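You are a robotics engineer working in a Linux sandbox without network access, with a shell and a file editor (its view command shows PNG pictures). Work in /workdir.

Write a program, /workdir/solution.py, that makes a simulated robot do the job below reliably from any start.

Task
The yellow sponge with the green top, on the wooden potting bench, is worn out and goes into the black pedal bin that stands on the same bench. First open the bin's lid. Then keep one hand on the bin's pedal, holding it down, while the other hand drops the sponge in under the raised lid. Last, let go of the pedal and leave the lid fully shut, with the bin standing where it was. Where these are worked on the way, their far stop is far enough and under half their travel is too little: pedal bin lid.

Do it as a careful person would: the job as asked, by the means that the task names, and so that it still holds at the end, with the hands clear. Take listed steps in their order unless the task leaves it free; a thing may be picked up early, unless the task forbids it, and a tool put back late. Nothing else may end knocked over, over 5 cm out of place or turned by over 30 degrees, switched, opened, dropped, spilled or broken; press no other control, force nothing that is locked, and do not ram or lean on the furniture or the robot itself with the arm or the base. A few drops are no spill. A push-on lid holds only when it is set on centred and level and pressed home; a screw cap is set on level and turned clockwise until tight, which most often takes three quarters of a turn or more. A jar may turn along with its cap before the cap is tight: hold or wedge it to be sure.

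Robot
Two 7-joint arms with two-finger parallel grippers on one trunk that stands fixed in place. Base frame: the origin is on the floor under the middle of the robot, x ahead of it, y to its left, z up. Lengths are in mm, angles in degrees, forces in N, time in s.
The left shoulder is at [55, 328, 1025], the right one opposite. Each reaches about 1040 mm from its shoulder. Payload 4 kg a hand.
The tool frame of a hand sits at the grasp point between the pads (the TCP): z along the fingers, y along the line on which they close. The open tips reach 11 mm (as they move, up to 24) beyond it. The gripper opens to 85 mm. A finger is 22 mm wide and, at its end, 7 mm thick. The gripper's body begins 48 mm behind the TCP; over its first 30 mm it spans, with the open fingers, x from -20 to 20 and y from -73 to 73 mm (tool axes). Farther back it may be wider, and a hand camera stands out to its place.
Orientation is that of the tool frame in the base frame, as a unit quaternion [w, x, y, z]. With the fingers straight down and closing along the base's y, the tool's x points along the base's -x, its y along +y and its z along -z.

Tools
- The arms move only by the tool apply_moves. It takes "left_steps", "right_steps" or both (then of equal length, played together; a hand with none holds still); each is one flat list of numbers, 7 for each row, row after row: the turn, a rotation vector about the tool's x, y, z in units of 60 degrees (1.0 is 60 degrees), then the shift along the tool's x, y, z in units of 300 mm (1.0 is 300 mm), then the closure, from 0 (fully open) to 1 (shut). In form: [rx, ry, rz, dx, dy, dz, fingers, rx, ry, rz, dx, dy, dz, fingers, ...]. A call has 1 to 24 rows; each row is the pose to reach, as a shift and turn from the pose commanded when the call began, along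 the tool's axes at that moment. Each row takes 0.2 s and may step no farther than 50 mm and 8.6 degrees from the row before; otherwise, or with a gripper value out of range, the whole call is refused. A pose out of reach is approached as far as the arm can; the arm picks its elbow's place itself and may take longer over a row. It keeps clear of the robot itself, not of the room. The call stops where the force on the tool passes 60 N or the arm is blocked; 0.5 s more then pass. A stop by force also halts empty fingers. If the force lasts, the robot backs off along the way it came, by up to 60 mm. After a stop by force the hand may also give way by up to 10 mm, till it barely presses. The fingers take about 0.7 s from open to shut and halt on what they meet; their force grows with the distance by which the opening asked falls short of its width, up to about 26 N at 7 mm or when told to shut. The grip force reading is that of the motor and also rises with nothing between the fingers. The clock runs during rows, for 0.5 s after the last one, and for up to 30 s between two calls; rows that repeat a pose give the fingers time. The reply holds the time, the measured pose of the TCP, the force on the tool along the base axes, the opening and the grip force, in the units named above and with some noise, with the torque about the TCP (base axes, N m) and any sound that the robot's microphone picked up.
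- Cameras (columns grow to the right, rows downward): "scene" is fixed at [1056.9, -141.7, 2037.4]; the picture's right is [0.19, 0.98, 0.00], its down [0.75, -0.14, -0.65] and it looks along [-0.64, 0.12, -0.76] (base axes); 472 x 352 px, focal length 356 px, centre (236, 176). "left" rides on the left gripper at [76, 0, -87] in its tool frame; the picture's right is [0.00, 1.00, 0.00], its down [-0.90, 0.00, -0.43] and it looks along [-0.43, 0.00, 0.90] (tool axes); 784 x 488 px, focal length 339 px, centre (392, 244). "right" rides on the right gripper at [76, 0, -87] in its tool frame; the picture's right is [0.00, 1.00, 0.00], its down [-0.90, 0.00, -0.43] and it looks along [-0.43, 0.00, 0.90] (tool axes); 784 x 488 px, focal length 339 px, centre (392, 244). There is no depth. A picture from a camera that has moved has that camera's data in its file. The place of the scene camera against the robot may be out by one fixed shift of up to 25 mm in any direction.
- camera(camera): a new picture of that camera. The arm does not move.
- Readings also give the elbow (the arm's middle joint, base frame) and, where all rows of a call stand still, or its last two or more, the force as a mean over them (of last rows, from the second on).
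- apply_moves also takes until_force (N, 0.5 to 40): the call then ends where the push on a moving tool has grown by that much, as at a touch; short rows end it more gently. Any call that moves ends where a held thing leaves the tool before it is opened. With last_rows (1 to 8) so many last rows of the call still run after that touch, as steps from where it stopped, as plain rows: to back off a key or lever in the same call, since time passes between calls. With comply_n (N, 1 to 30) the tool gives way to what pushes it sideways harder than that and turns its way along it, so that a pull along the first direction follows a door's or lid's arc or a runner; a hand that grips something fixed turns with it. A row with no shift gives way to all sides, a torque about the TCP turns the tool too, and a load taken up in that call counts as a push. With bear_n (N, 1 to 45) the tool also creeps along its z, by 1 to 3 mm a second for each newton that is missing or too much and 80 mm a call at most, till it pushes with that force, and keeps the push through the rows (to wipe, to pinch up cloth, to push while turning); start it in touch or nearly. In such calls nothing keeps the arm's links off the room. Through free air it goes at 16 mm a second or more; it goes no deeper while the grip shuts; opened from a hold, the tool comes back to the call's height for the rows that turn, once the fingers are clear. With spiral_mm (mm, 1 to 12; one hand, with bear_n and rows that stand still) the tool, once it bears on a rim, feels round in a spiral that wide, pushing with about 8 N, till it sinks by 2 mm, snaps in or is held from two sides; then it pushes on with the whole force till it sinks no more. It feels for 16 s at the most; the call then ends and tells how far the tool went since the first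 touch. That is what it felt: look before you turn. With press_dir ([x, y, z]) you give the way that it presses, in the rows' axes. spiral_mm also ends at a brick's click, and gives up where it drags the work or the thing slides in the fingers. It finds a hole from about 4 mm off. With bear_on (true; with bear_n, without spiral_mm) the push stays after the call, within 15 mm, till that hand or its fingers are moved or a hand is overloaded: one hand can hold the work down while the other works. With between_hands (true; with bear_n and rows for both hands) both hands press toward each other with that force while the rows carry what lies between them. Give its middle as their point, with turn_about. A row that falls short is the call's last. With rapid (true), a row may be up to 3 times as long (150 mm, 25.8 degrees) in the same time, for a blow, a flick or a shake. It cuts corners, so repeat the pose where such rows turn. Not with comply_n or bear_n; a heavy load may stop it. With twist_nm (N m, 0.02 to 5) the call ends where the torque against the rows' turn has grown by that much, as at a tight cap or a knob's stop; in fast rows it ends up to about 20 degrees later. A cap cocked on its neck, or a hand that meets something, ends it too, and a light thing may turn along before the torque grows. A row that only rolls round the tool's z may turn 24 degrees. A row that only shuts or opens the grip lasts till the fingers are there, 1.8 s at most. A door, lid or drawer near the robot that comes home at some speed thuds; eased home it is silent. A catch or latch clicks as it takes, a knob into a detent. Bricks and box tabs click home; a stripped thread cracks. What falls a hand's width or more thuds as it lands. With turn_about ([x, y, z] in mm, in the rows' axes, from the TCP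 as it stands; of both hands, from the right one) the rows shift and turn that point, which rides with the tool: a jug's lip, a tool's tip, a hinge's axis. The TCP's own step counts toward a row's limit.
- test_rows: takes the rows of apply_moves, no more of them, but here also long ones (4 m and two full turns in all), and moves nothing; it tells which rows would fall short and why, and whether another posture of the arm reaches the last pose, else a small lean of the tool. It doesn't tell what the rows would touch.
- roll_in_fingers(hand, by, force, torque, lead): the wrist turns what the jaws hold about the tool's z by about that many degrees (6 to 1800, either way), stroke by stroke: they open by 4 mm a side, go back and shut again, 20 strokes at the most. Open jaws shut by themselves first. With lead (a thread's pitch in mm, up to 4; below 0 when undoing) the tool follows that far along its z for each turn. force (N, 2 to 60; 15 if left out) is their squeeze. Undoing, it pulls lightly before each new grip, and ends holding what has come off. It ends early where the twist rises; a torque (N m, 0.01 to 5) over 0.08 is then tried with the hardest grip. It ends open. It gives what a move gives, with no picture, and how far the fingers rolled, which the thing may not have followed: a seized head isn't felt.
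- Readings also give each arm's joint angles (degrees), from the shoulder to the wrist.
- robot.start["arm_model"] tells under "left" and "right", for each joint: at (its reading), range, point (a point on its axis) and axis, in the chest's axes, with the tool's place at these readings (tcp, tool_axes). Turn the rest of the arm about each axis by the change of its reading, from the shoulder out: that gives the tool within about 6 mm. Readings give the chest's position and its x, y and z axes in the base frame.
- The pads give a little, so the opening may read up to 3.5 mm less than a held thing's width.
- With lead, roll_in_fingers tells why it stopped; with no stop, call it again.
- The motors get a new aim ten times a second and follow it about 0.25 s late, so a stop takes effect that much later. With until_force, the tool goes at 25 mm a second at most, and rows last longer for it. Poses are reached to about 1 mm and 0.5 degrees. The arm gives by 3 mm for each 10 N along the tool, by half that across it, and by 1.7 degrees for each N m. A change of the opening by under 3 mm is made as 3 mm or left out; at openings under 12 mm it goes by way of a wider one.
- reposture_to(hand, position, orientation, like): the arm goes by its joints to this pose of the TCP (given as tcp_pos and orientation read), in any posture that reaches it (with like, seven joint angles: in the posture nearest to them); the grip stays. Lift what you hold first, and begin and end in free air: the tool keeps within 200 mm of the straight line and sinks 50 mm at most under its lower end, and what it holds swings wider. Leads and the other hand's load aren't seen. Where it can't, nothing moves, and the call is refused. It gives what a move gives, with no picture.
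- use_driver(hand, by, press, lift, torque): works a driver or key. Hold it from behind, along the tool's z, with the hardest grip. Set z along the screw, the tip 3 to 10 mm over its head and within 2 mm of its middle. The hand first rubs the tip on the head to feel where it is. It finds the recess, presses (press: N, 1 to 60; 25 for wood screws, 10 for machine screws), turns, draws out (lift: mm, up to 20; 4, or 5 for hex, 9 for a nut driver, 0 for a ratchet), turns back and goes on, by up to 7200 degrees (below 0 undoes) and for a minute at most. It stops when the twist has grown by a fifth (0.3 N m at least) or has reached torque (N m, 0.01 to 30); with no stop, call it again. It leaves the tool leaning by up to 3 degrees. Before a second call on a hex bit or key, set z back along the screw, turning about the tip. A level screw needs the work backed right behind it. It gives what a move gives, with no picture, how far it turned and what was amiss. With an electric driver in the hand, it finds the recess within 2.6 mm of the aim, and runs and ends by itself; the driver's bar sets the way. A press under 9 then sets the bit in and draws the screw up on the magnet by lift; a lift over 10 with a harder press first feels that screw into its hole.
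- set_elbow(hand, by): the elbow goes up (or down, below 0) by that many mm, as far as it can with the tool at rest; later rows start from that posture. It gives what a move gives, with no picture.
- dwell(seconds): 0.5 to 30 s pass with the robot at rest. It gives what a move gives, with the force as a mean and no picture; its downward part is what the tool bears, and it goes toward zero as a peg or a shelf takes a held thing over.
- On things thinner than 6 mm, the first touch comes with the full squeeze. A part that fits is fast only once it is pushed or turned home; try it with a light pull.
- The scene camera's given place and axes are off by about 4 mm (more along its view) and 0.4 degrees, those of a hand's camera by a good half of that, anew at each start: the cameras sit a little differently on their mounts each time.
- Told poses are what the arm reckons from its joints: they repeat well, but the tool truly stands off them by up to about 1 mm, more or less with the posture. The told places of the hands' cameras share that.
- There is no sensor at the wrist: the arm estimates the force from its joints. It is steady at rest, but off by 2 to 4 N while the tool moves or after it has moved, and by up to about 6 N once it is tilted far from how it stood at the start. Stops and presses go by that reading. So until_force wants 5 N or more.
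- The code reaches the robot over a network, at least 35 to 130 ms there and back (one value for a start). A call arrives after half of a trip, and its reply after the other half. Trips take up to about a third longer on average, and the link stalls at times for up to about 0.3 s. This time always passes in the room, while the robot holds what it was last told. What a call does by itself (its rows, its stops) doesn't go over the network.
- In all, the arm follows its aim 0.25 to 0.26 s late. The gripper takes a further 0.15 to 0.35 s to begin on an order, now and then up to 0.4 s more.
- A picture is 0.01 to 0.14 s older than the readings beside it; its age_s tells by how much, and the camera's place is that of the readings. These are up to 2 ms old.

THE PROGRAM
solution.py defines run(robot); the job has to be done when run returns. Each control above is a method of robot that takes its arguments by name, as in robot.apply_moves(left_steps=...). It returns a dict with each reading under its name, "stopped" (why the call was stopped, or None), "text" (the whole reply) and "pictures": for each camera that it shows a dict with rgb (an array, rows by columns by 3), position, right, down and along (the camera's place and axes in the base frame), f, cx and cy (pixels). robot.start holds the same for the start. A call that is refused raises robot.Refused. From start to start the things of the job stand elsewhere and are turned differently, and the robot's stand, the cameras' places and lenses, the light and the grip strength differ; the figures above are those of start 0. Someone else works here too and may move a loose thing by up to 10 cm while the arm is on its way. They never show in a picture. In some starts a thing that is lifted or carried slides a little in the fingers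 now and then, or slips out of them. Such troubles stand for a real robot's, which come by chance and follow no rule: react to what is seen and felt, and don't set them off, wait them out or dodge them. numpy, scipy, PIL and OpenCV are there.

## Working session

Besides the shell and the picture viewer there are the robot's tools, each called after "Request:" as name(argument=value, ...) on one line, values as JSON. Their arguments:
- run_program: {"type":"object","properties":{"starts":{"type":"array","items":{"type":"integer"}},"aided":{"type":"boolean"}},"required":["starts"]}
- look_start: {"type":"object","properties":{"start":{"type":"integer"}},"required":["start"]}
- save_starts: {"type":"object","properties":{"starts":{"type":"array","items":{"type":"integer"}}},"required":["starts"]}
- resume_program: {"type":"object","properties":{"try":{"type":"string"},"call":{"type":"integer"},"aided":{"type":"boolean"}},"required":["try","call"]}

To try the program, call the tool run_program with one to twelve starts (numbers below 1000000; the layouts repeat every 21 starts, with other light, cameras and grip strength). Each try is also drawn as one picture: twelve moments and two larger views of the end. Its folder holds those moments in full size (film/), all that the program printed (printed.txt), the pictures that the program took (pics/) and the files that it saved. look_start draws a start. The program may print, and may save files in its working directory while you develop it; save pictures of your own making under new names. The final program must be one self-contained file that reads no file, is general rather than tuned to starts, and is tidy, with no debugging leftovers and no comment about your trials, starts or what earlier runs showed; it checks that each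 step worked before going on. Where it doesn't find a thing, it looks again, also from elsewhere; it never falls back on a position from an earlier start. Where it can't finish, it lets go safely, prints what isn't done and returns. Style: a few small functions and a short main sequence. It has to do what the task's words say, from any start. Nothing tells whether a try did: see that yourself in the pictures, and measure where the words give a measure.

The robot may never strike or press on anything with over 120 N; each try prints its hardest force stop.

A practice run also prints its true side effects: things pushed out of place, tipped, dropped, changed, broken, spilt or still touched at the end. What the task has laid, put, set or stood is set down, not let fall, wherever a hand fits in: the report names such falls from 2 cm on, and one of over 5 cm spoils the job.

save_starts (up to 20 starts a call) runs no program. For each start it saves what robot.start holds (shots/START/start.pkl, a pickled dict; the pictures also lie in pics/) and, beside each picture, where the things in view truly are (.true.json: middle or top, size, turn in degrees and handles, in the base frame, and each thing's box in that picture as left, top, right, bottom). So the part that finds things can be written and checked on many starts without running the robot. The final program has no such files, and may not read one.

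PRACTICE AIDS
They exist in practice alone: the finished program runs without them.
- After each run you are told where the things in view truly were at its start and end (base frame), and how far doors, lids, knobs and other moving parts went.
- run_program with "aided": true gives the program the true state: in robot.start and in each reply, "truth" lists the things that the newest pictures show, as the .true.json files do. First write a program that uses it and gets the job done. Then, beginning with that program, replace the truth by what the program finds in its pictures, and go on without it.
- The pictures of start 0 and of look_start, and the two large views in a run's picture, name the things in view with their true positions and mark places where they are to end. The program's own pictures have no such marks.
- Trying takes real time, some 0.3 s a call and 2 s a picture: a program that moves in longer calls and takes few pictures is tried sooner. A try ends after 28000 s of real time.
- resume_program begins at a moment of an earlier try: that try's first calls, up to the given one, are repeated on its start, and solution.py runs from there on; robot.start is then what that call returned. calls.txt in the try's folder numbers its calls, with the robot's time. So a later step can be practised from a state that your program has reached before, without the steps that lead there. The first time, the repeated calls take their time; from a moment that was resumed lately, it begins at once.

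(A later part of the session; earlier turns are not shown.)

Request:
run_program(starts=[0,3,7,15,17,19], aided=true)

```text
start 0: the program ran to its end; ended at 91 s after 53 calls; force stops 0; side effects: none; picture: runs/011_start0/film.png
truly, at the start (base frame, mm): pedal bin lid middle [671.0, -32.0, 1243.0], turned to -0.0 degrees (shut 0.0, open 94.0); pedal middle [673.0, -181.0, 919.0], turned to -0.0 degrees (shut 0.0, open 6.0); sponge middle [592.0, 158.0, 896.0]; pedal bin middle [671.0, -31.0, 1052.0], turned 1.0 degrees; torn cardboard piece middle [632.0, 369.0, 886.0], turned 0.0 degrees; kitchen scale tare button middle [644.0, 435.0, 899.0], slid to -0.0 (shut 0.0, open 2.0); curved rim offcut middle [641.0, -206.0, 882.0], turned 0.0 degrees
truly, at the end (base frame, mm): pedal bin lid middle [671.0, -32.0, 1243.0], turned to -0.0 degrees (shut 0.0, open 94.0); pedal middle [673.0, -181.0, 919.0], turned to -0.0 degrees (shut 0.0, open 6.0); pedal bin middle [671.0, -31.0, 1052.0], turned 1.0 degrees
truly, parts that move: pedal bin lid turns from 0 (shut) to 94 (open) degrees: -0 at the start, -0 to 68.2 on the way, -0 at the end; pedal turns from 0 (shut) to 6 (open) degrees: -0 at the start, -0 to 6.5 on the way, -0 at the end; kitchen scale tare button slides from 0 (shut) to 2 (open) mm: -0 at the start, -0 to -0 on the way, -0 at the end; desk fan vanes turns from 0 (shut) to 180 (open) degrees: 0 at the start, 0 to 0 on the way, 0 at the end; desk fan speed dial turns from 0 (shut) to 120 (open) degrees: 0 at the start, 0 to 0 on the way, 0 at the end
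pregrasp 26.6 w 85.2 0.0 sp [592.0, 158.0, 896.0] lid -0.0 None [] F -1.0
down 30.2 w 85.2 0.1 sp [592.0, 158.0, 896.0] lid -0.0 None [] F -1.6
shut 32.3 w 45.6 6.1 sp [593.0, 156.0, 896.0] lid -0.0 None [] F -1.5
lifted 34.0 w 45.3 4.8 sp [559.0, 168.0, 1012.0] lid -0.0 None [] F -0.4
wait 38.8 w 45.3 5.1 sp [617.0, 217.0, 1300.0] lid -0.0 None [] F -1.8
prepress 43.4 w 45.3 5.8 sp [617.0, 217.0, 1299.0] lid -0.0 None [] F 0.1
press 3.4595029813531255 [-3.3  0.1  7.9]
press 0.5595029813531482 [-2.7  0.8  8.4]
press 0.35950298135321646 [-6.   0.3 12.6]
pressed 50.3 w 45.3 5.0 sp [617.0, 217.0, 1299.0] lid 68.2 None [] F 12.6
above 63.7 w 45.3 5.0 sp [597.0, -38.0, 1337.0] lid 68.2 None [] F 13.0
in 65.1 w 45.3 5.5 sp [654.0, -39.0, 1262.0] lid 68.2 None [] F 12.7
dropped 67.1 w 85.2 0.0 sp [701.0, 16.0, 937.0] lid 68.2 None ['heard: thud'] F 12.6
after 69.3 w 85.2 0.0 sp [702.0, 15.0, 937.0] lid 68.2 None [] F 12.3
back 77.6 w 85.2 0.1 sp [702.0, 15.0, 937.0] lid 68.2 None [] F 12.4
r1 80.1 w 85.2 0.1 sp [702.0, 15.0, 937.0] lid 21.4 None [] F 7.0
released 84.9 w 85.2 0.1 sp [702.0, 15.0, 937.0] lid -0.0 None ['heard: thud'] F -0.2

start 3: the program ran to its end; ended at 84 s after 52 calls; force stops 0; side effects: none; picture: runs/011_start3/film.png
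truly, at the start (base frame, mm): pedal bin lid middle [608.0, -221.0, 1243.0], turned to -0.0 degrees (shut 0.0, open 94.0); pedal middle [614.0, -72.0, 919.0], turned to -0.0 degrees (shut 0.0, open 6.0); sponge middle [560.0, -7.0, 896.0]; pedal bin middle [608.0, -222.0, 1052.0], turned 178.0 degrees; curved rim offcut middle [541.0, -456.0, 882.0], turned 0.0 degrees; kitchen scale middle [630.0, 240.0, 889.0], turned -90.0 degrees; torn cardboard piece middle [532.0, 119.0, 886.0], turned 0.0 degrees; soil scoop middle [620.0, 480.0, 901.0], turned -10.0 degrees
truly, at the end (base frame, mm): pedal bin lid middle [608.0, -221.0, 1243.0], turned to -0.0 degrees (shut 0.0, open 94.0); pedal middle [614.0, -72.0, 919.0], turned to -0.0 degrees (shut 0.0, open 6.0); sponge middle [573.0, -4.0, 896.0]; pedal bin middle [608.0, -222.0, 1052.0], turned 178.0 degrees
truly, parts that move: pedal bin lid turns from 0 (shut) to 94 (open) degrees: -0 at the start, -0 to 68.2 on the way, -0 at the end; pedal turns from 0 (shut) to 6 (open) degrees: -0 at the start, -0 to 6.5 on the way, -0 at the end; kitchen scale tare button slides from 0 (shut) to 2 (open) mm: -0 at the start, -0 to -0 on the way, -0 at the end; small spray bottle trigger turns from 0 (shut) to 20 (open) degrees: -0 at the start, -0 to -0 on the way, -0 at the end; desk fan speed dial turns from 0 (shut) to 120 (open) degrees: 0 at the start, 0 to 0 on the way, 0 at the end; desk fan vanes turns from 0 (shut) to 180 (open) degrees: 0 at the start, 0 to 0 on the way, 0 at the end
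pregrasp 29.2 w 85.1 0.1 sp [560.0, -7.0, 896.0] lid -0.0 None [] F -0.5
down 32.7 w 85.6 0.9 sp [560.0, -7.0, 896.0] lid -0.0 stopped in row 2 (left hand): the force on the tool changed by as much as was asked; the commanded pose now lies on the row's line, as far along as the tool got [] F -0.3
shut 34.5 w 45.3 3.5 sp [561.0, -10.0, 896.0] lid -0.0 None [] F -0.6
lifted 35.9 w 43.9 0.0 sp [573.0, -4.0, 896.0] lid -0.0 stopped in row 4 (left hand): the held thing left the tool; the commanded pose is now the measured one [] F -0.6
wait 43.6 w 43.9 0.1 sp [573.0, -4.0, 896.0] lid -0.0 None [] F -0.8
prepress 50.5 w 43.9 0.1 sp [573.0, -4.0, 896.0] lid -0.0 None [] F 0.9
press 1.659502981353171 [-0.7 -2.1 11. ]
press -0.24049701864680628 [-1.8 -2.6 12. ]
press -0.44049701864685176 [-2.2 -2.2 16.4]
pressed 57.5 w 43.9 0.1 sp [573.0, -4.0, 896.0] lid 68.2 None [] F 16.4
above 60.0 w 43.9 0.0 sp [573.0, -4.0, 896.0] lid 68.2 None [] F 16.2
in 61.5 w 43.9 0.1 sp [573.0, -4.0, 896.0] lid 68.2 None [] F 16.3
dropped 63.3 w 85.1 0.0 sp [573.0, -4.0, 896.0] lid 68.2 None [] F 16.5
after 65.1 w 85.1 0.1 sp [573.0, -4.0, 896.0] lid 68.2 None [] F 16.3
back 68.6 w 85.1 0.0 sp [573.0, -4.0, 896.0] lid 68.2 None [] F 16.2
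r1 71.1 w 85.1 0.0 sp [573.0, -4.0, 896.0] lid 22.0 None [] F 4.7
released 75.9 w 85.1 0.0 sp [573.0, -4.0, 896.0] lid -0.0 None ['heard: thud'] F -1.2

start 7: the program ran to its end; ended at 86 s after 52 calls; force stops 0; side effects: none; picture: runs/011_start7/film.png
truly, at the start (base frame, mm): pedal bin lid middle [627.0, -25.0, 1243.0], turned to -0.0 degrees (shut 0.0, open 94.0); pedal middle [585.0, 118.0, 919.0], turned to -0.0 degrees (shut 0.0, open 6.0); sponge middle [597.0, 232.0, 896.0]; pedal bin middle [627.0, -26.0, 1052.0], turned -164.0 degrees; kitchen scale tare button middle [594.0, 385.0, 899.0], slid to -0.0 (shut 0.0, open 2.0); torn cardboard piece middle [582.0, 319.0, 886.0], turned 0.0 degrees; curved rim offcut middle [591.0, -256.0, 882.0], turned 0.0 degrees; kitchen scale middle [680.0, 440.0, 889.0], turned -90.0 degrees
truly, at the end (base frame, mm): pedal bin lid middle [627.0, -25.0, 1243.0], turned to -0.0 degrees (shut 0.0, open 94.0); pedal middle [585.0, 118.0, 919.0], turned to -0.0 degrees (shut 0.0, open 6.0); pedal bin middle [627.0, -26.0, 1052.0], turned -164.0 degrees
truly, parts that move: pedal bin lid turns from 0 (shut) to 94 (open) degrees: -0 at the start, -0 to 68.2 on the way, -0 at the end; pedal turns from 0 (shut) to 6 (open) degrees: -0 at the start, -0 to 6.5 on the way, -0 at the end; kitchen scale tare button slides from 0 (shut) to 2 (open) mm: -0 at the start, -0 to -0 on the way, -0 at the end; desk fan vanes turns from 0 (shut) to 180 (open) degrees: 0 at the start, 0 to 0 on the way, 0 at the end
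pregrasp 26.6 w 85.3 0.1 sp [597.0, 232.0, 896.0] lid -0.0 None [] F -0.2
down 30.1 w 85.3 0.0 sp [597.0, 232.0, 896.0] lid -0.0 None [] F -1.0
shut 32.9 w 46.4 8.1 sp [598.0, 232.0, 896.0] lid -0.0 None [] F -1.0
lifted 34.6 w 45.7 6.4 sp [564.0, 240.0, 1013.0] lid -0.0 None [] F -0.5
wait 39.6 w 45.7 6.6 sp [637.0, 232.0, 1302.0] lid -0.0 None [] F 0.1
prepress 47.4 w 45.7 6.0 sp [637.0, 233.0, 1302.0] lid -0.0 None [] F 1.2
press 3.3595029813532165 [-3.7 -2.4  7.5]
press 0.659502981353171 [-4.1 -2.6 10.1]
press 0.5595029813531482 [-5.1 -3.4 13.1]
pressed 54.5 w 45.7 6.0 sp [637.0, 232.0, 1302.0] lid 68.2 None [] F 13.1
above 59.9 w 45.7 6.2 sp [592.0, -3.0, 1325.0] lid 68.2 None [] F 13.1
in 61.4 w 45.7 6.2 sp [623.0, -19.0, 1217.0] lid 68.2 None [] F 13.0
dropped 63.2 w 85.3 0.1 sp [630.0, -24.0, 920.0] lid 68.2 None ['heard: thud'] F 13.0
after 65.0 w 85.3 0.2 sp [630.0, -24.0, 920.0] lid 68.2 None [] F 12.9
back 69.5 w 85.3 0.1 sp [630.0, -24.0, 920.0] lid 68.2 None [] F 12.9
r1 72.2 w 85.3 0.1 sp [630.0, -24.0, 920.0] lid 19.0 None [] F 7.8
released 77.0 w 85.3 0.0 sp [630.0, -24.0, 920.0] lid -0.0 None ['heard: thud'] F -1.4

start 15: the program ran to its end; ended at 95 s after 55 calls; force stops 0; side effects: none; picture: runs/011_start15/film.png
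truly, at the start (base frame, mm): pedal bin lid middle [671.0, 360.0, 1243.0], turned to -0.0 degrees (shut 0.0, open 94.0); pedal middle [566.0, 255.0, 919.0], turned to -0.0 degrees (shut 0.0, open 6.0); sponge middle [411.0, 433.0, 896.0]; pedal bin middle [672.0, 361.0, 1052.0], turned -45.0 degrees; torn cardboard piece middle [327.0, 496.0, 886.0], turned 45.0 degrees; kitchen scale tare button middle [289.0, 551.0, 899.0], slid to -0.0 (shut 0.0, open 2.0); enamel mug middle [523.0, 552.0, 920.0], turned 75.0 degrees; kitchen scale middle [311.0, 651.0, 889.0], turned -45.0 degrees
truly, at the end (base frame, mm): pedal bin lid middle [671.0, 360.0, 1243.0], turned to -0.0 degrees (shut 0.0, open 94.0); pedal middle [566.0, 255.0, 919.0], turned to -0.0 degrees (shut 0.0, open 6.0); pedal bin middle [672.0, 361.0, 1052.0], turned -45.0 degrees
truly, parts that move: pedal bin lid turns from 0 (shut) to 94 (open) degrees: -0 at the start, -0 to 68.2 on the way, -0 at the end; pedal turns from 0 (shut) to 6 (open) degrees: -0 at the start, -0 to 6.5 on the way, -0 at the end; kitchen scale tare button slides from 0 (shut) to 2 (open) mm: -0 at the start, -0 to -0 on the way, -0 at the end; right potting bench drawer slides from 0 (shut) to 385 (open) mm: -0 at the start, -0 to -0 on the way, -0 at the end; small spray bottle trigger turns from 0 (shut) to 20 (open) degrees: -0 at the start, -0 to -0 on the way, -0 at the end; desk fan speed dial turns from 0 (shut) to 120 (open) degrees: 0 at the start, 0 to 0 on the way, 0 at the end; desk fan vanes turns from 0 (shut) to 180 (open) degrees: 0 at the start, 0 to 0 on the way, 0 at the end
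pregrasp 29.9 w 85.3 0.1 sp [411.0, 433.0, 896.0] lid -0.0 None [] F 1.5
down 33.3 w 85.3 0.2 sp [411.0, 433.0, 896.0] lid -0.0 None [] F 1.9
shut 35.1 w 46.0 7.7 sp [412.0, 434.0, 896.0] lid -0.0 None [] F 1.9
lifted 36.8 w 45.5 6.8 sp [410.0, 434.0, 1019.0] lid -0.0 None [] F 2.1
wait 47.1 w 45.5 6.4 sp [427.0, 430.0, 1243.0] lid -0.0 None [] F 2.3
prepress 57.3 w 45.5 6.1 sp [427.0, 430.0, 1242.0] lid -0.0 None [] F 2.0
press 6.059502981353148 [ 0.5 -1.  11.3]
press 1.7595029813531937 [0.6 1.3 9.6]
press 1.659502981353171 [-0.4  0.2 12.6]
pressed 64.3 w 45.5 6.7 sp [427.0, 430.0, 1243.0] lid 68.2 None [] F 12.6
above 68.4 w 45.5 7.1 sp [635.0, 343.0, 1329.0] lid 68.2 None [] F 13.4
in 70.0 w 45.5 6.0 sp [666.0, 357.0, 1220.0] lid 68.2 None [] F 13.2
dropped 71.8 w 85.3 0.1 sp [672.0, 362.0, 920.0] lid 68.2 None ['heard: thud'] F 13.2
after 73.5 w 85.3 0.1 sp [672.0, 362.0, 920.0] lid 68.2 None [] F 12.9
back 75.9 w 85.3 0.0 sp [672.0, 362.0, 920.0] lid 68.2 None [] F 13.3
r1 78.5 w 85.3 0.1 sp [672.0, 362.0, 920.0] lid 23.5 None [] F 8.2
released 83.0 w 85.3 0.1 sp [672.0, 362.0, 920.0] lid -0.0 None ['heard: thud'] F 2.6

start 17: the program ran to its end; ended at 90 s after 53 calls; force stops 0; side effects: none; picture: runs/011_start17/film.png
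truly, at the start (base frame, mm): pedal bin lid middle [573.0, -326.0, 1243.0], turned to -0.0 degrees (shut 0.0, open 94.0); pedal middle [607.0, -181.0, 919.0], turned to -0.0 degrees (shut 0.0, open 6.0); sponge middle [512.0, -54.0, 896.0]; pedal bin middle [573.0, -327.0, 1052.0], turned 167.0 degrees; curved rim offcut middle [541.0, -506.0, 882.0], turned 0.0 degrees; kitchen scale tare button middle [544.0, 135.0, 899.0], slid to -0.0 (shut 0.0, open 2.0); soil scoop middle [620.0, 430.0, 901.0], turned -10.0 degrees; kitchen scale middle [630.0, 190.0, 889.0], turned -90.0 degrees; torn cardboard piece middle [532.0, 69.0, 886.0], turned 0.0 degrees
truly, at the end (base frame, mm): pedal bin lid middle [573.0, -326.0, 1243.0], turned to -0.0 degrees (shut 0.0, open 94.0); pedal middle [607.0, -181.0, 919.0], turned to -0.0 degrees (shut 0.0, open 6.0); pedal bin middle [573.0, -327.0, 1052.0], turned 167.0 degrees
truly, parts that move: pedal bin lid turns from 0 (shut) to 94 (open) degrees: -0 at the start, -0 to 68.2 on the way, -0 at the end; pedal turns from 0 (shut) to 6 (open) degrees: -0 at the start, -0 to 6.5 on the way, -0 at the end; kitchen scale tare button slides from 0 (shut) to 2 (open) mm: -0 at the start, -0 to -0 on the way, -0 at the end; small spray bottle trigger turns from 0 (shut) to 20 (open) degrees: -0 at the start, -0 to -0 on the way, -0 at the end; desk fan speed dial turns from 0 (shut) to 120 (open) degrees: 0 at the start, 0 to 0 on the way, 0 at the end; desk fan vanes turns from 0 (shut) to 180 (open) degrees: 0 at the start, 0 to 0 on the way, 0 at the end
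pregrasp 28.6 w 85.1 0.1 sp [512.0, -54.0, 896.0] lid -0.0 None [] F 0.3
down 32.2 w 85.1 0.1 sp [512.0, -54.0, 896.0] lid -0.0 None [] F 0.2
shut 34.4 w 46.4 8.3 sp [512.0, -54.0, 896.0] lid -0.0 None [] F 0.2
lifted 36.1 w 46.1 6.5 sp [512.0, -54.0, 1019.0] lid -0.0 None [] F 0.2
wait 41.8 w 46.1 6.5 sp [523.0, -122.0, 1308.0] lid -0.0 None [] F 0.0
prepress 54.4 w 46.1 6.2 sp [524.0, -122.0, 1307.0] lid -0.0 None [] F 0.5
press 0.7595029813531937 [-3.1 -2.2  9.5]
press 0.4595029813531255 [-2.8 -2.9 13.9]
pressed 60.8 w 46.1 6.9 sp [523.0, -122.0, 1307.0] lid 68.2 None [] F 13.9
above 65.3 w 46.1 6.5 sp [563.0, -256.0, 1335.0] lid 68.2 None [] F 14.0
in 67.0 w 46.1 6.5 sp [571.0, -309.0, 1249.0] lid 68.2 None [] F 14.2
dropped 68.6 w 84.8 0.1 sp [586.0, -382.0, 920.0] lid 68.2 None ['heard: thud'] F 14.0
after 70.3 w 84.8 0.0 sp [586.0, -382.0, 920.0] lid 68.2 None [] F 14.2
back 75.3 w 84.8 0.2 sp [586.0, -382.0, 920.0] lid 68.2 None [] F 14.1
r1 77.9 w 84.8 0.0 sp [586.0, -382.0, 920.0] lid 17.3 None [] F 9.7
released 82.7 w 84.8 0.0 sp [586.0, -382.0, 920.0] lid -0.0 None ['heard: thud'] F 0.2

start 19: the program ran to its end; ended at 94 s after 54 calls; force stops 0; side effects: none; picture: runs/011_start19/film.png
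truly, at the start (base frame, mm): pedal bin lid middle [779.0, -270.0, 1243.0], turned to -0.0 degrees (shut 0.0, open 94.0); pedal middle [630.0, -270.0, 919.0], turned to -0.0 degrees (shut 0.0, open 6.0); sponge middle [586.0, -59.0, 896.0]; pedal bin middle [780.0, -270.0, 1052.0], turned -90.0 degrees; kitchen scale tare button middle [644.0, 135.0, 899.0], slid to -0.0 (shut 0.0, open 2.0); soil scoop middle [720.0, 430.0, 901.0], turned -10.0 degrees; torn cardboard piece middle [632.0, 69.0, 886.0], turned 0.0 degrees
truly, at the end (base frame, mm): pedal bin lid middle [779.0, -270.0, 1243.0], turned to -0.0 degrees (shut 0.0, open 94.0); pedal middle [630.0, -270.0, 919.0], turned to -0.0 degrees (shut 0.0, open 6.0); pedal bin middle [780.0, -270.0, 1052.0], turned -90.0 degrees
truly, parts that move: pedal bin lid turns from 0 (shut) to 94 (open) degrees: -0 at the start, -0 to 68.2 on the way, -0 at the end; pedal turns from 0 (shut) to 6 (open) degrees: -0 at the start, -0 to 6.5 on the way, -0 at the end; kitchen scale tare button slides from 0 (shut) to 2 (open) mm: -0 at the start, -0 to -0 on the way, -0 at the end; right potting bench drawer slides from 0 (shut) to 385 (open) mm: -0 at the start, -0 to -0 on the way, -0 at the end; desk fan speed dial turns from 0 (shut) to 120 (open) degrees: 0 at the start, 0 to 0 on the way, 0 at the end; desk fan vanes turns from 0 (shut) to 180 (open) degrees: 0 at the start, 0 to 0 on the way, 0 at the end
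pregrasp 29.5 w 85.1 0.1 sp [586.0, -59.0, 896.0] lid -0.0 None [] F -0.6
down 33.0 w 85.1 0.0 sp [586.0, -59.0, 896.0] lid -0.0 None [] F 0.1
shut 36.2 w 45.5 8.6 sp [586.0, -60.0, 896.0] lid -0.0 None [] F 0.1
lifted 38.0 w 42.9 6.7 sp [593.0, -28.0, 1013.0] lid -0.0 None [] F -0.2
wait 46.3 w 42.9 6.8 sp [576.0, -64.0, 1303.0] lid -0.0 None [] F -0.7
prepress 55.8 w 42.9 7.5 sp [576.0, -64.0, 1303.0] lid -0.0 None [] F -1.7
press 2.3595029813532165 [-0.1 -0.4  7.2]
press 1.3595029813532165 [-1.6 -0.3 10.8]
press 1.2595029813531937 [-3.1 -0.6 15.5]
pressed 62.7 w 42.9 6.8 sp [576.0, -64.0, 1303.0] lid 68.2 None [] F 15.5
above 65.5 w 42.9 7.0 sp [719.0, -214.0, 1338.0] lid 68.2 None [] F 15.6
in 67.0 w 42.9 7.1 sp [760.0, -256.0, 1263.0] lid 68.2 None [] F 15.9
dropped 68.8 w 85.1 0.1 sp [820.0, -316.0, 920.0] lid 68.2 None ['heard: thud'] F 15.7
after 71.0 w 85.1 0.1 sp [820.0, -316.0, 920.0] lid 68.2 None [] F 15.8
back 75.9 w 85.1 0.0 sp [820.0, -316.0, 920.0] lid 68.2 None [] F 15.7
r1 78.5 w 85.1 0.0 sp [820.0, -316.0, 920.0] lid 24.8 None [] F 7.5
released 83.0 w 85.1 0.2 sp [820.0, -316.0, 920.0] lid -0.0 None ['heard: thud'] F -2.7
```

```bash
cd /workdir; cat dev/p_0.py dev/p_1.py
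```

```text
"""Throw the worn sponge into the pedal bin: one hand holds the pedal, the other drops the sponge.

Lengths are in mm and in the base frame; angles are in radians unless a name says otherwise.
"""
from collections import namedtuple
from itertools import product

import cv2
import numpy as np
from scipy.optimize import minimize
from scipy.spatial.transform import Rotation

UP = np.array([0.0, 0.0, 1.0])
SIDES = ("left", "right")
RNG = np.random.default_rng(0)

# Sizes of the things. The bin's own axes: x towards its pedal, z up from the middle of its foot.
BENCH_TOP = 880.0
BIN_RADIUS, BIN_RIM = 127.0, 345.0
LID_RADIUS, LID_HINGE = 131.0, np.array([-125.0, 0.0, 349.0])
LID_RAISED = np.radians(68)
PEDAL_SPOT, PEDAL_TRAVEL = np.array([152.0, 0.0, 44.0]), 29.0
SPONGE_SIZE = (90.0, 60.0, 32.0)

# The hand as balls (x, y, z, radius) in the tool's axes; the fingers are added by their opening.
HAND_BALLS = [(0, 52, -62, 22), (0, -52, -62, 22), (0, 42, -88, 22), (0, -42, -88, 22),
              (0, 0, -90, 40), (0, 0, -135, 44), (0, 0, -185, 44), (0, 0, -245, 46),
              (80, 0, -98, 23), (-33, 0, -102, 28), (56, 28, -160, 25), (56, -28, -160, 25)]
OPEN_WIDTH, SHUT_TIP = 85.0, 23.0

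Pose = namedtuple("Pose", "pos rot")


class Trouble(Exception):
    """A step did not work out."""


# ---------------------------------------------------------------- geometry

def unit(v):
    return np.asarray(v, float) / np.linalg.norm(v, axis=-1, keepdims=True)


def turn(axis, angle):
    return Rotation.from_rotvec(unit(axis) * angle).as_matrix()


def upright(x, y, heading, z=BENCH_TOP):
    """The pose of a thing that stands level."""
    return Pose(np.array([x, y, z], float), turn(UP, heading))


def to_base(pose, points):
    return np.asarray(points, float) @ pose.rot.T + pose.pos


def to_local(pose, points):
    return (points - pose.pos) @ pose.rot


def lid_pose(bin_, angle):
    """The middle of the lid's underside, with the lid opened by that angle."""
    rot = bin_.rot @ turn([0, -1, 0], angle)
    return Pose(to_base(bin_, LID_HINGE) - rot[:, 0] * LID_HINGE[0], rot)


def leaning(towards, tilt, roll):
    """Tool axes: fingers down, rolled about the vertical, then the wrist leant towards a side."""
    return turn(np.cross(UP, towards), tilt) @ turn(UP, roll) @ np.diag([1.0, -1.0, -1.0])


def backed_off(pose, distance):
    return Pose(pose.pos - distance * pose.rot[..., 2], pose.rot)


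def raised(pose, height):
    return Pose(pose.pos + height * UP, pose.rot)


# ---------------------------------------------------------------- arms

class Arm:
    """One arm: its kinematics, for many postures at once, and its shape as balls."""

    def __init__(self, start, side):
        model = start["arm_model"][side]
        chest = Pose(np.array(start["chest position"]), np.array(start["chest axes"]).T)
        self.side = side
        self.zero = np.radians(model["at"])
        self.low, self.high = np.radians(model["range"]).T
        self.points = to_base(chest, model["point"])
        self.axes = unit(np.array(model["axis"]) @ chest.rot.T)
        tool_rot = Rotation.from_matrix(chest.rot @ np.array(model["tool_axes"]).T).as_matrix()
        self.tool = Pose(to_base(chest, model["tcp"]), tool_rot)

    def forward(self, q):
        """Tool poses, joint places and joint axes for rows of joint angles."""
        rot, shift = np.tile(np.eye(3), (len(q), 1, 1)), np.zeros((len(q), 3))
        points, axes = [], []
        for point, axis, angle in zip(self.points, self.axes, (q - self.zero).T):
            points.append(rot @ point + shift)
            axes.append(rot @ axis)
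            rot = rot @ Rotation.from_rotvec(np.outer(angle, axis)).as_matrix()
            shift = points[-1] - rot @ point
        tool = Pose(rot @ self.tool.pos + shift, rot @ self.tool.rot)
        return tool, np.stack(points, 1), np.stack(axes, 1)

    def solve(self, goal, q):
        """Joint angles near q that reach the goal poses, and which of them do."""
        for _ in range(30):
            tool, points, axes = self.forward(q)
            spin = Rotation.from_matrix(goal.rot @ tool.rot.mT).as_rotvec()
            error = np.hstack([(goal.pos - tool.pos) / 300, spin])
            jacobian = np.concatenate([np.cross(axes, tool.pos[:, None] - points) / 300, axes], 2)
            damped = jacobian.mT @ jacobian + 1e-3 * np.eye(6)
            step = (jacobian @ np.linalg.solve(damped, error[..., None]))[..., 0]
            step /= np.maximum(1, np.abs(step).max(1, keepdims=True) / 0.4)
            q = np.clip(q + step, self.low + 0.12, self.high - 0.12)
        return q, np.abs(error).max(1) < 3e-3

    def balls(self, q, width, laden=False):
        """Middles (postures x balls x 3) and radii of balls that hold the arm, fingertips first."""
        tool, points, _ = self.forward(q)
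        tip = SHUT_TIP - 12 * (width / OPEN_WIDTH) ** 2
        hand = [(0, s * (width / 2 + out), z, r) for out, z, r in ((2, tip - 11, 11), (8, -22, 14))
                for s in (1, -1)]
        hand += [(x, y, 8, 23) for x in (-26, 26) for y in (-12, 12)] * laden
        hand = np.array(hand + HAND_BALLS)
        middles = [tool.pos[:, None] + hand[:, :3] @ tool.rot.mT]
        for a, b, count in ((1, 3, 7), (3, 5, 5)):
            share = np.linspace(0, 1, count + 1)[1:, None]
            middles.append(points[:, a, None] * (1 - share) + points[:, b, None] * share)
        return np.hstack(middles), np.r_[hand[:, 3], [55] * 6, 66, [50] * 4, 58]


def gap_to_bin(points, bin_, lid_angles):
    """Distances of points from the bin's wall, its lid and the lid's tab."""
    p = to_local(bin_, points)
    off_wall = np.hypot(p[..., 0], p[..., 1]) - (BIN_RADIUS - 6)
    gap = np.hypot(off_wall, np.maximum(p[..., 2] - BIN_RIM + 6, 0)) - 8
    for angle in lid_angles:
        p = to_local(lid_pose(bin_, angle), points)
        off_disc = np.maximum(np.hypot(p[..., 0], p[..., 1]) - (LID_RADIUS - 16), 0)
        disc = np.hypot(off_disc, np.maximum(np.abs(p[..., 2] - 15) - 6, 0)) - 18
        tab = np.linalg.norm(p - np.clip(p, [130, -35, 0], [151, 35, 4]), axis=-1)
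        gap = np.minimum(gap, np.minimum(disc, tab))
    return gap


def gap_to_room(points, bin_):
    """Distances of points from the bench, the mast, the sides and the back of the work space.

    The work space ends a little behind the bin; until that is found, it ends at the hands.
    """
    x, y, z = np.moveaxis(points, -1, 0)
    mast = np.hypot(np.hypot(x + 30, y), np.maximum(z - 1500, 0)) - 35
    head = np.linalg.norm(points - [-30, 0, 1545], axis=-1) - 120
    if bin_ is None:
        back = np.maximum(400 - x, z - BENCH_TOP - 470)
    else:
        back = np.linalg.norm(bin_.pos[:2]) + 130 - points[..., :2] @ unit(bin_.pos[:2])
    return [z - BENCH_TOP, np.minimum(mast, head), y + 480, 680 - y, x + 200, back]


def clearance(arm, width, other, bin_=None, lid_angles=(0,), laden=False):
    """A function that gives, for postures of the arm, each ball's gap to each obstacle."""
    def gaps(q):
        middles, radii = arm.balls(q, width, laden)
        found = gap_to_room(middles, bin_)
        found.append((np.linalg.norm(middles[:, :, None] - other[0], axis=-1) - other[1]).min(-1))
        if bin_ is not None:
            found.append(gap_to_bin(middles, bin_, lid_angles))
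        found = np.stack(found, -1) - radii[:, None]
        found[:, :2, 0] = np.inf  # the fingertips are meant to come near the bench
        return found.reshape(len(q), -1)
    return gaps


def best_postures(arm, now, gaps, options):
    """Of options (cost, poses passed one after the other), the one with most room to spare.

    Gives its cost, its poses and a posture for each of them.
    """
    options = list(options)
    options *= max(4, 1200 // len(options))
    middle, spread = np.radians([[0, 20, 0, 90, 0, 40, 0], [60, 20, 70, 30, 110, 60, 170]])
    q = middle + spread * RNG.uniform(-1, 1, (len(options), 7))
    q[:len(options) // 4] = now
    cost = np.array([option[0] for option in options], float)
    postures = []
    for poses in zip(*(option[1] for option in options)):
        before = q if postures else now
        q, reached = arm.solve(Pose(*map(np.array, zip(*poses))), q)
        gap = gaps(q)
        to_limit = np.minimum(q - arm.low, arm.high - q)
        cost += np.exp((25 - np.maximum(gap, 0)) / 15).sum(1) + np.exp(2 - to_limit / 0.12).sum(1)
        cost += (0.6 if postures else 0.1) * ((q - before) ** 2).sum(1)
        cost[~reached | (gap.min(1) < 2)] = np.inf
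        postures.append(q)
    best = np.argmin(cost)
    return cost[best], options[best][1], [q[best] for q in postures]


def plan_route(arm, start, goal, gaps):
    """Postures that lead from start to goal, in straight joint moves that keep clear."""
    allowed = np.minimum(25, gaps(np.array([start, goal])).min(0) - 3)

    def is_free(a, b):
        count = int(np.abs(b - a).max() / 0.03) + 2
        return all((gaps(np.linspace(a, b, n)) > allowed).all() for n in (6, count))

    if is_free(start, goal):
        return [start, goal]
    for spread in (0.15, 0.3, 0.5, 0.8):
        share = RNG.uniform(0, 1, (500, 1)) + RNG.normal(0, spread, (500, 7))
        vias = start + np.clip(share, 0, 1) * (goal - start) + RNG.normal(0, spread, (500, 7))
        vias = np.clip(vias, arm.low + 0.12, arm.high - 0.12)
        vias = vias[(gaps(vias) > allowed).all(1)]
        length = np.linalg.norm(vias - start, axis=1) + np.linalg.norm(vias - goal, axis=1)
        vias = vias[np.argsort(length)]
        firsts = [via for via in vias if is_free(start, via)]
        lasts = [via for via in vias if is_free(via, goal)]
        for via in firsts:
            if any(np.array_equal(via, last) for last in lasts):
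                return [start, via, goal]
        for first, last in product(firsts[:12], lasts[:12]):
            if is_free(first, last):
                return [start, first, last, goal]
    raise Trouble(f"no clear way for the {arm.side} arm")
```

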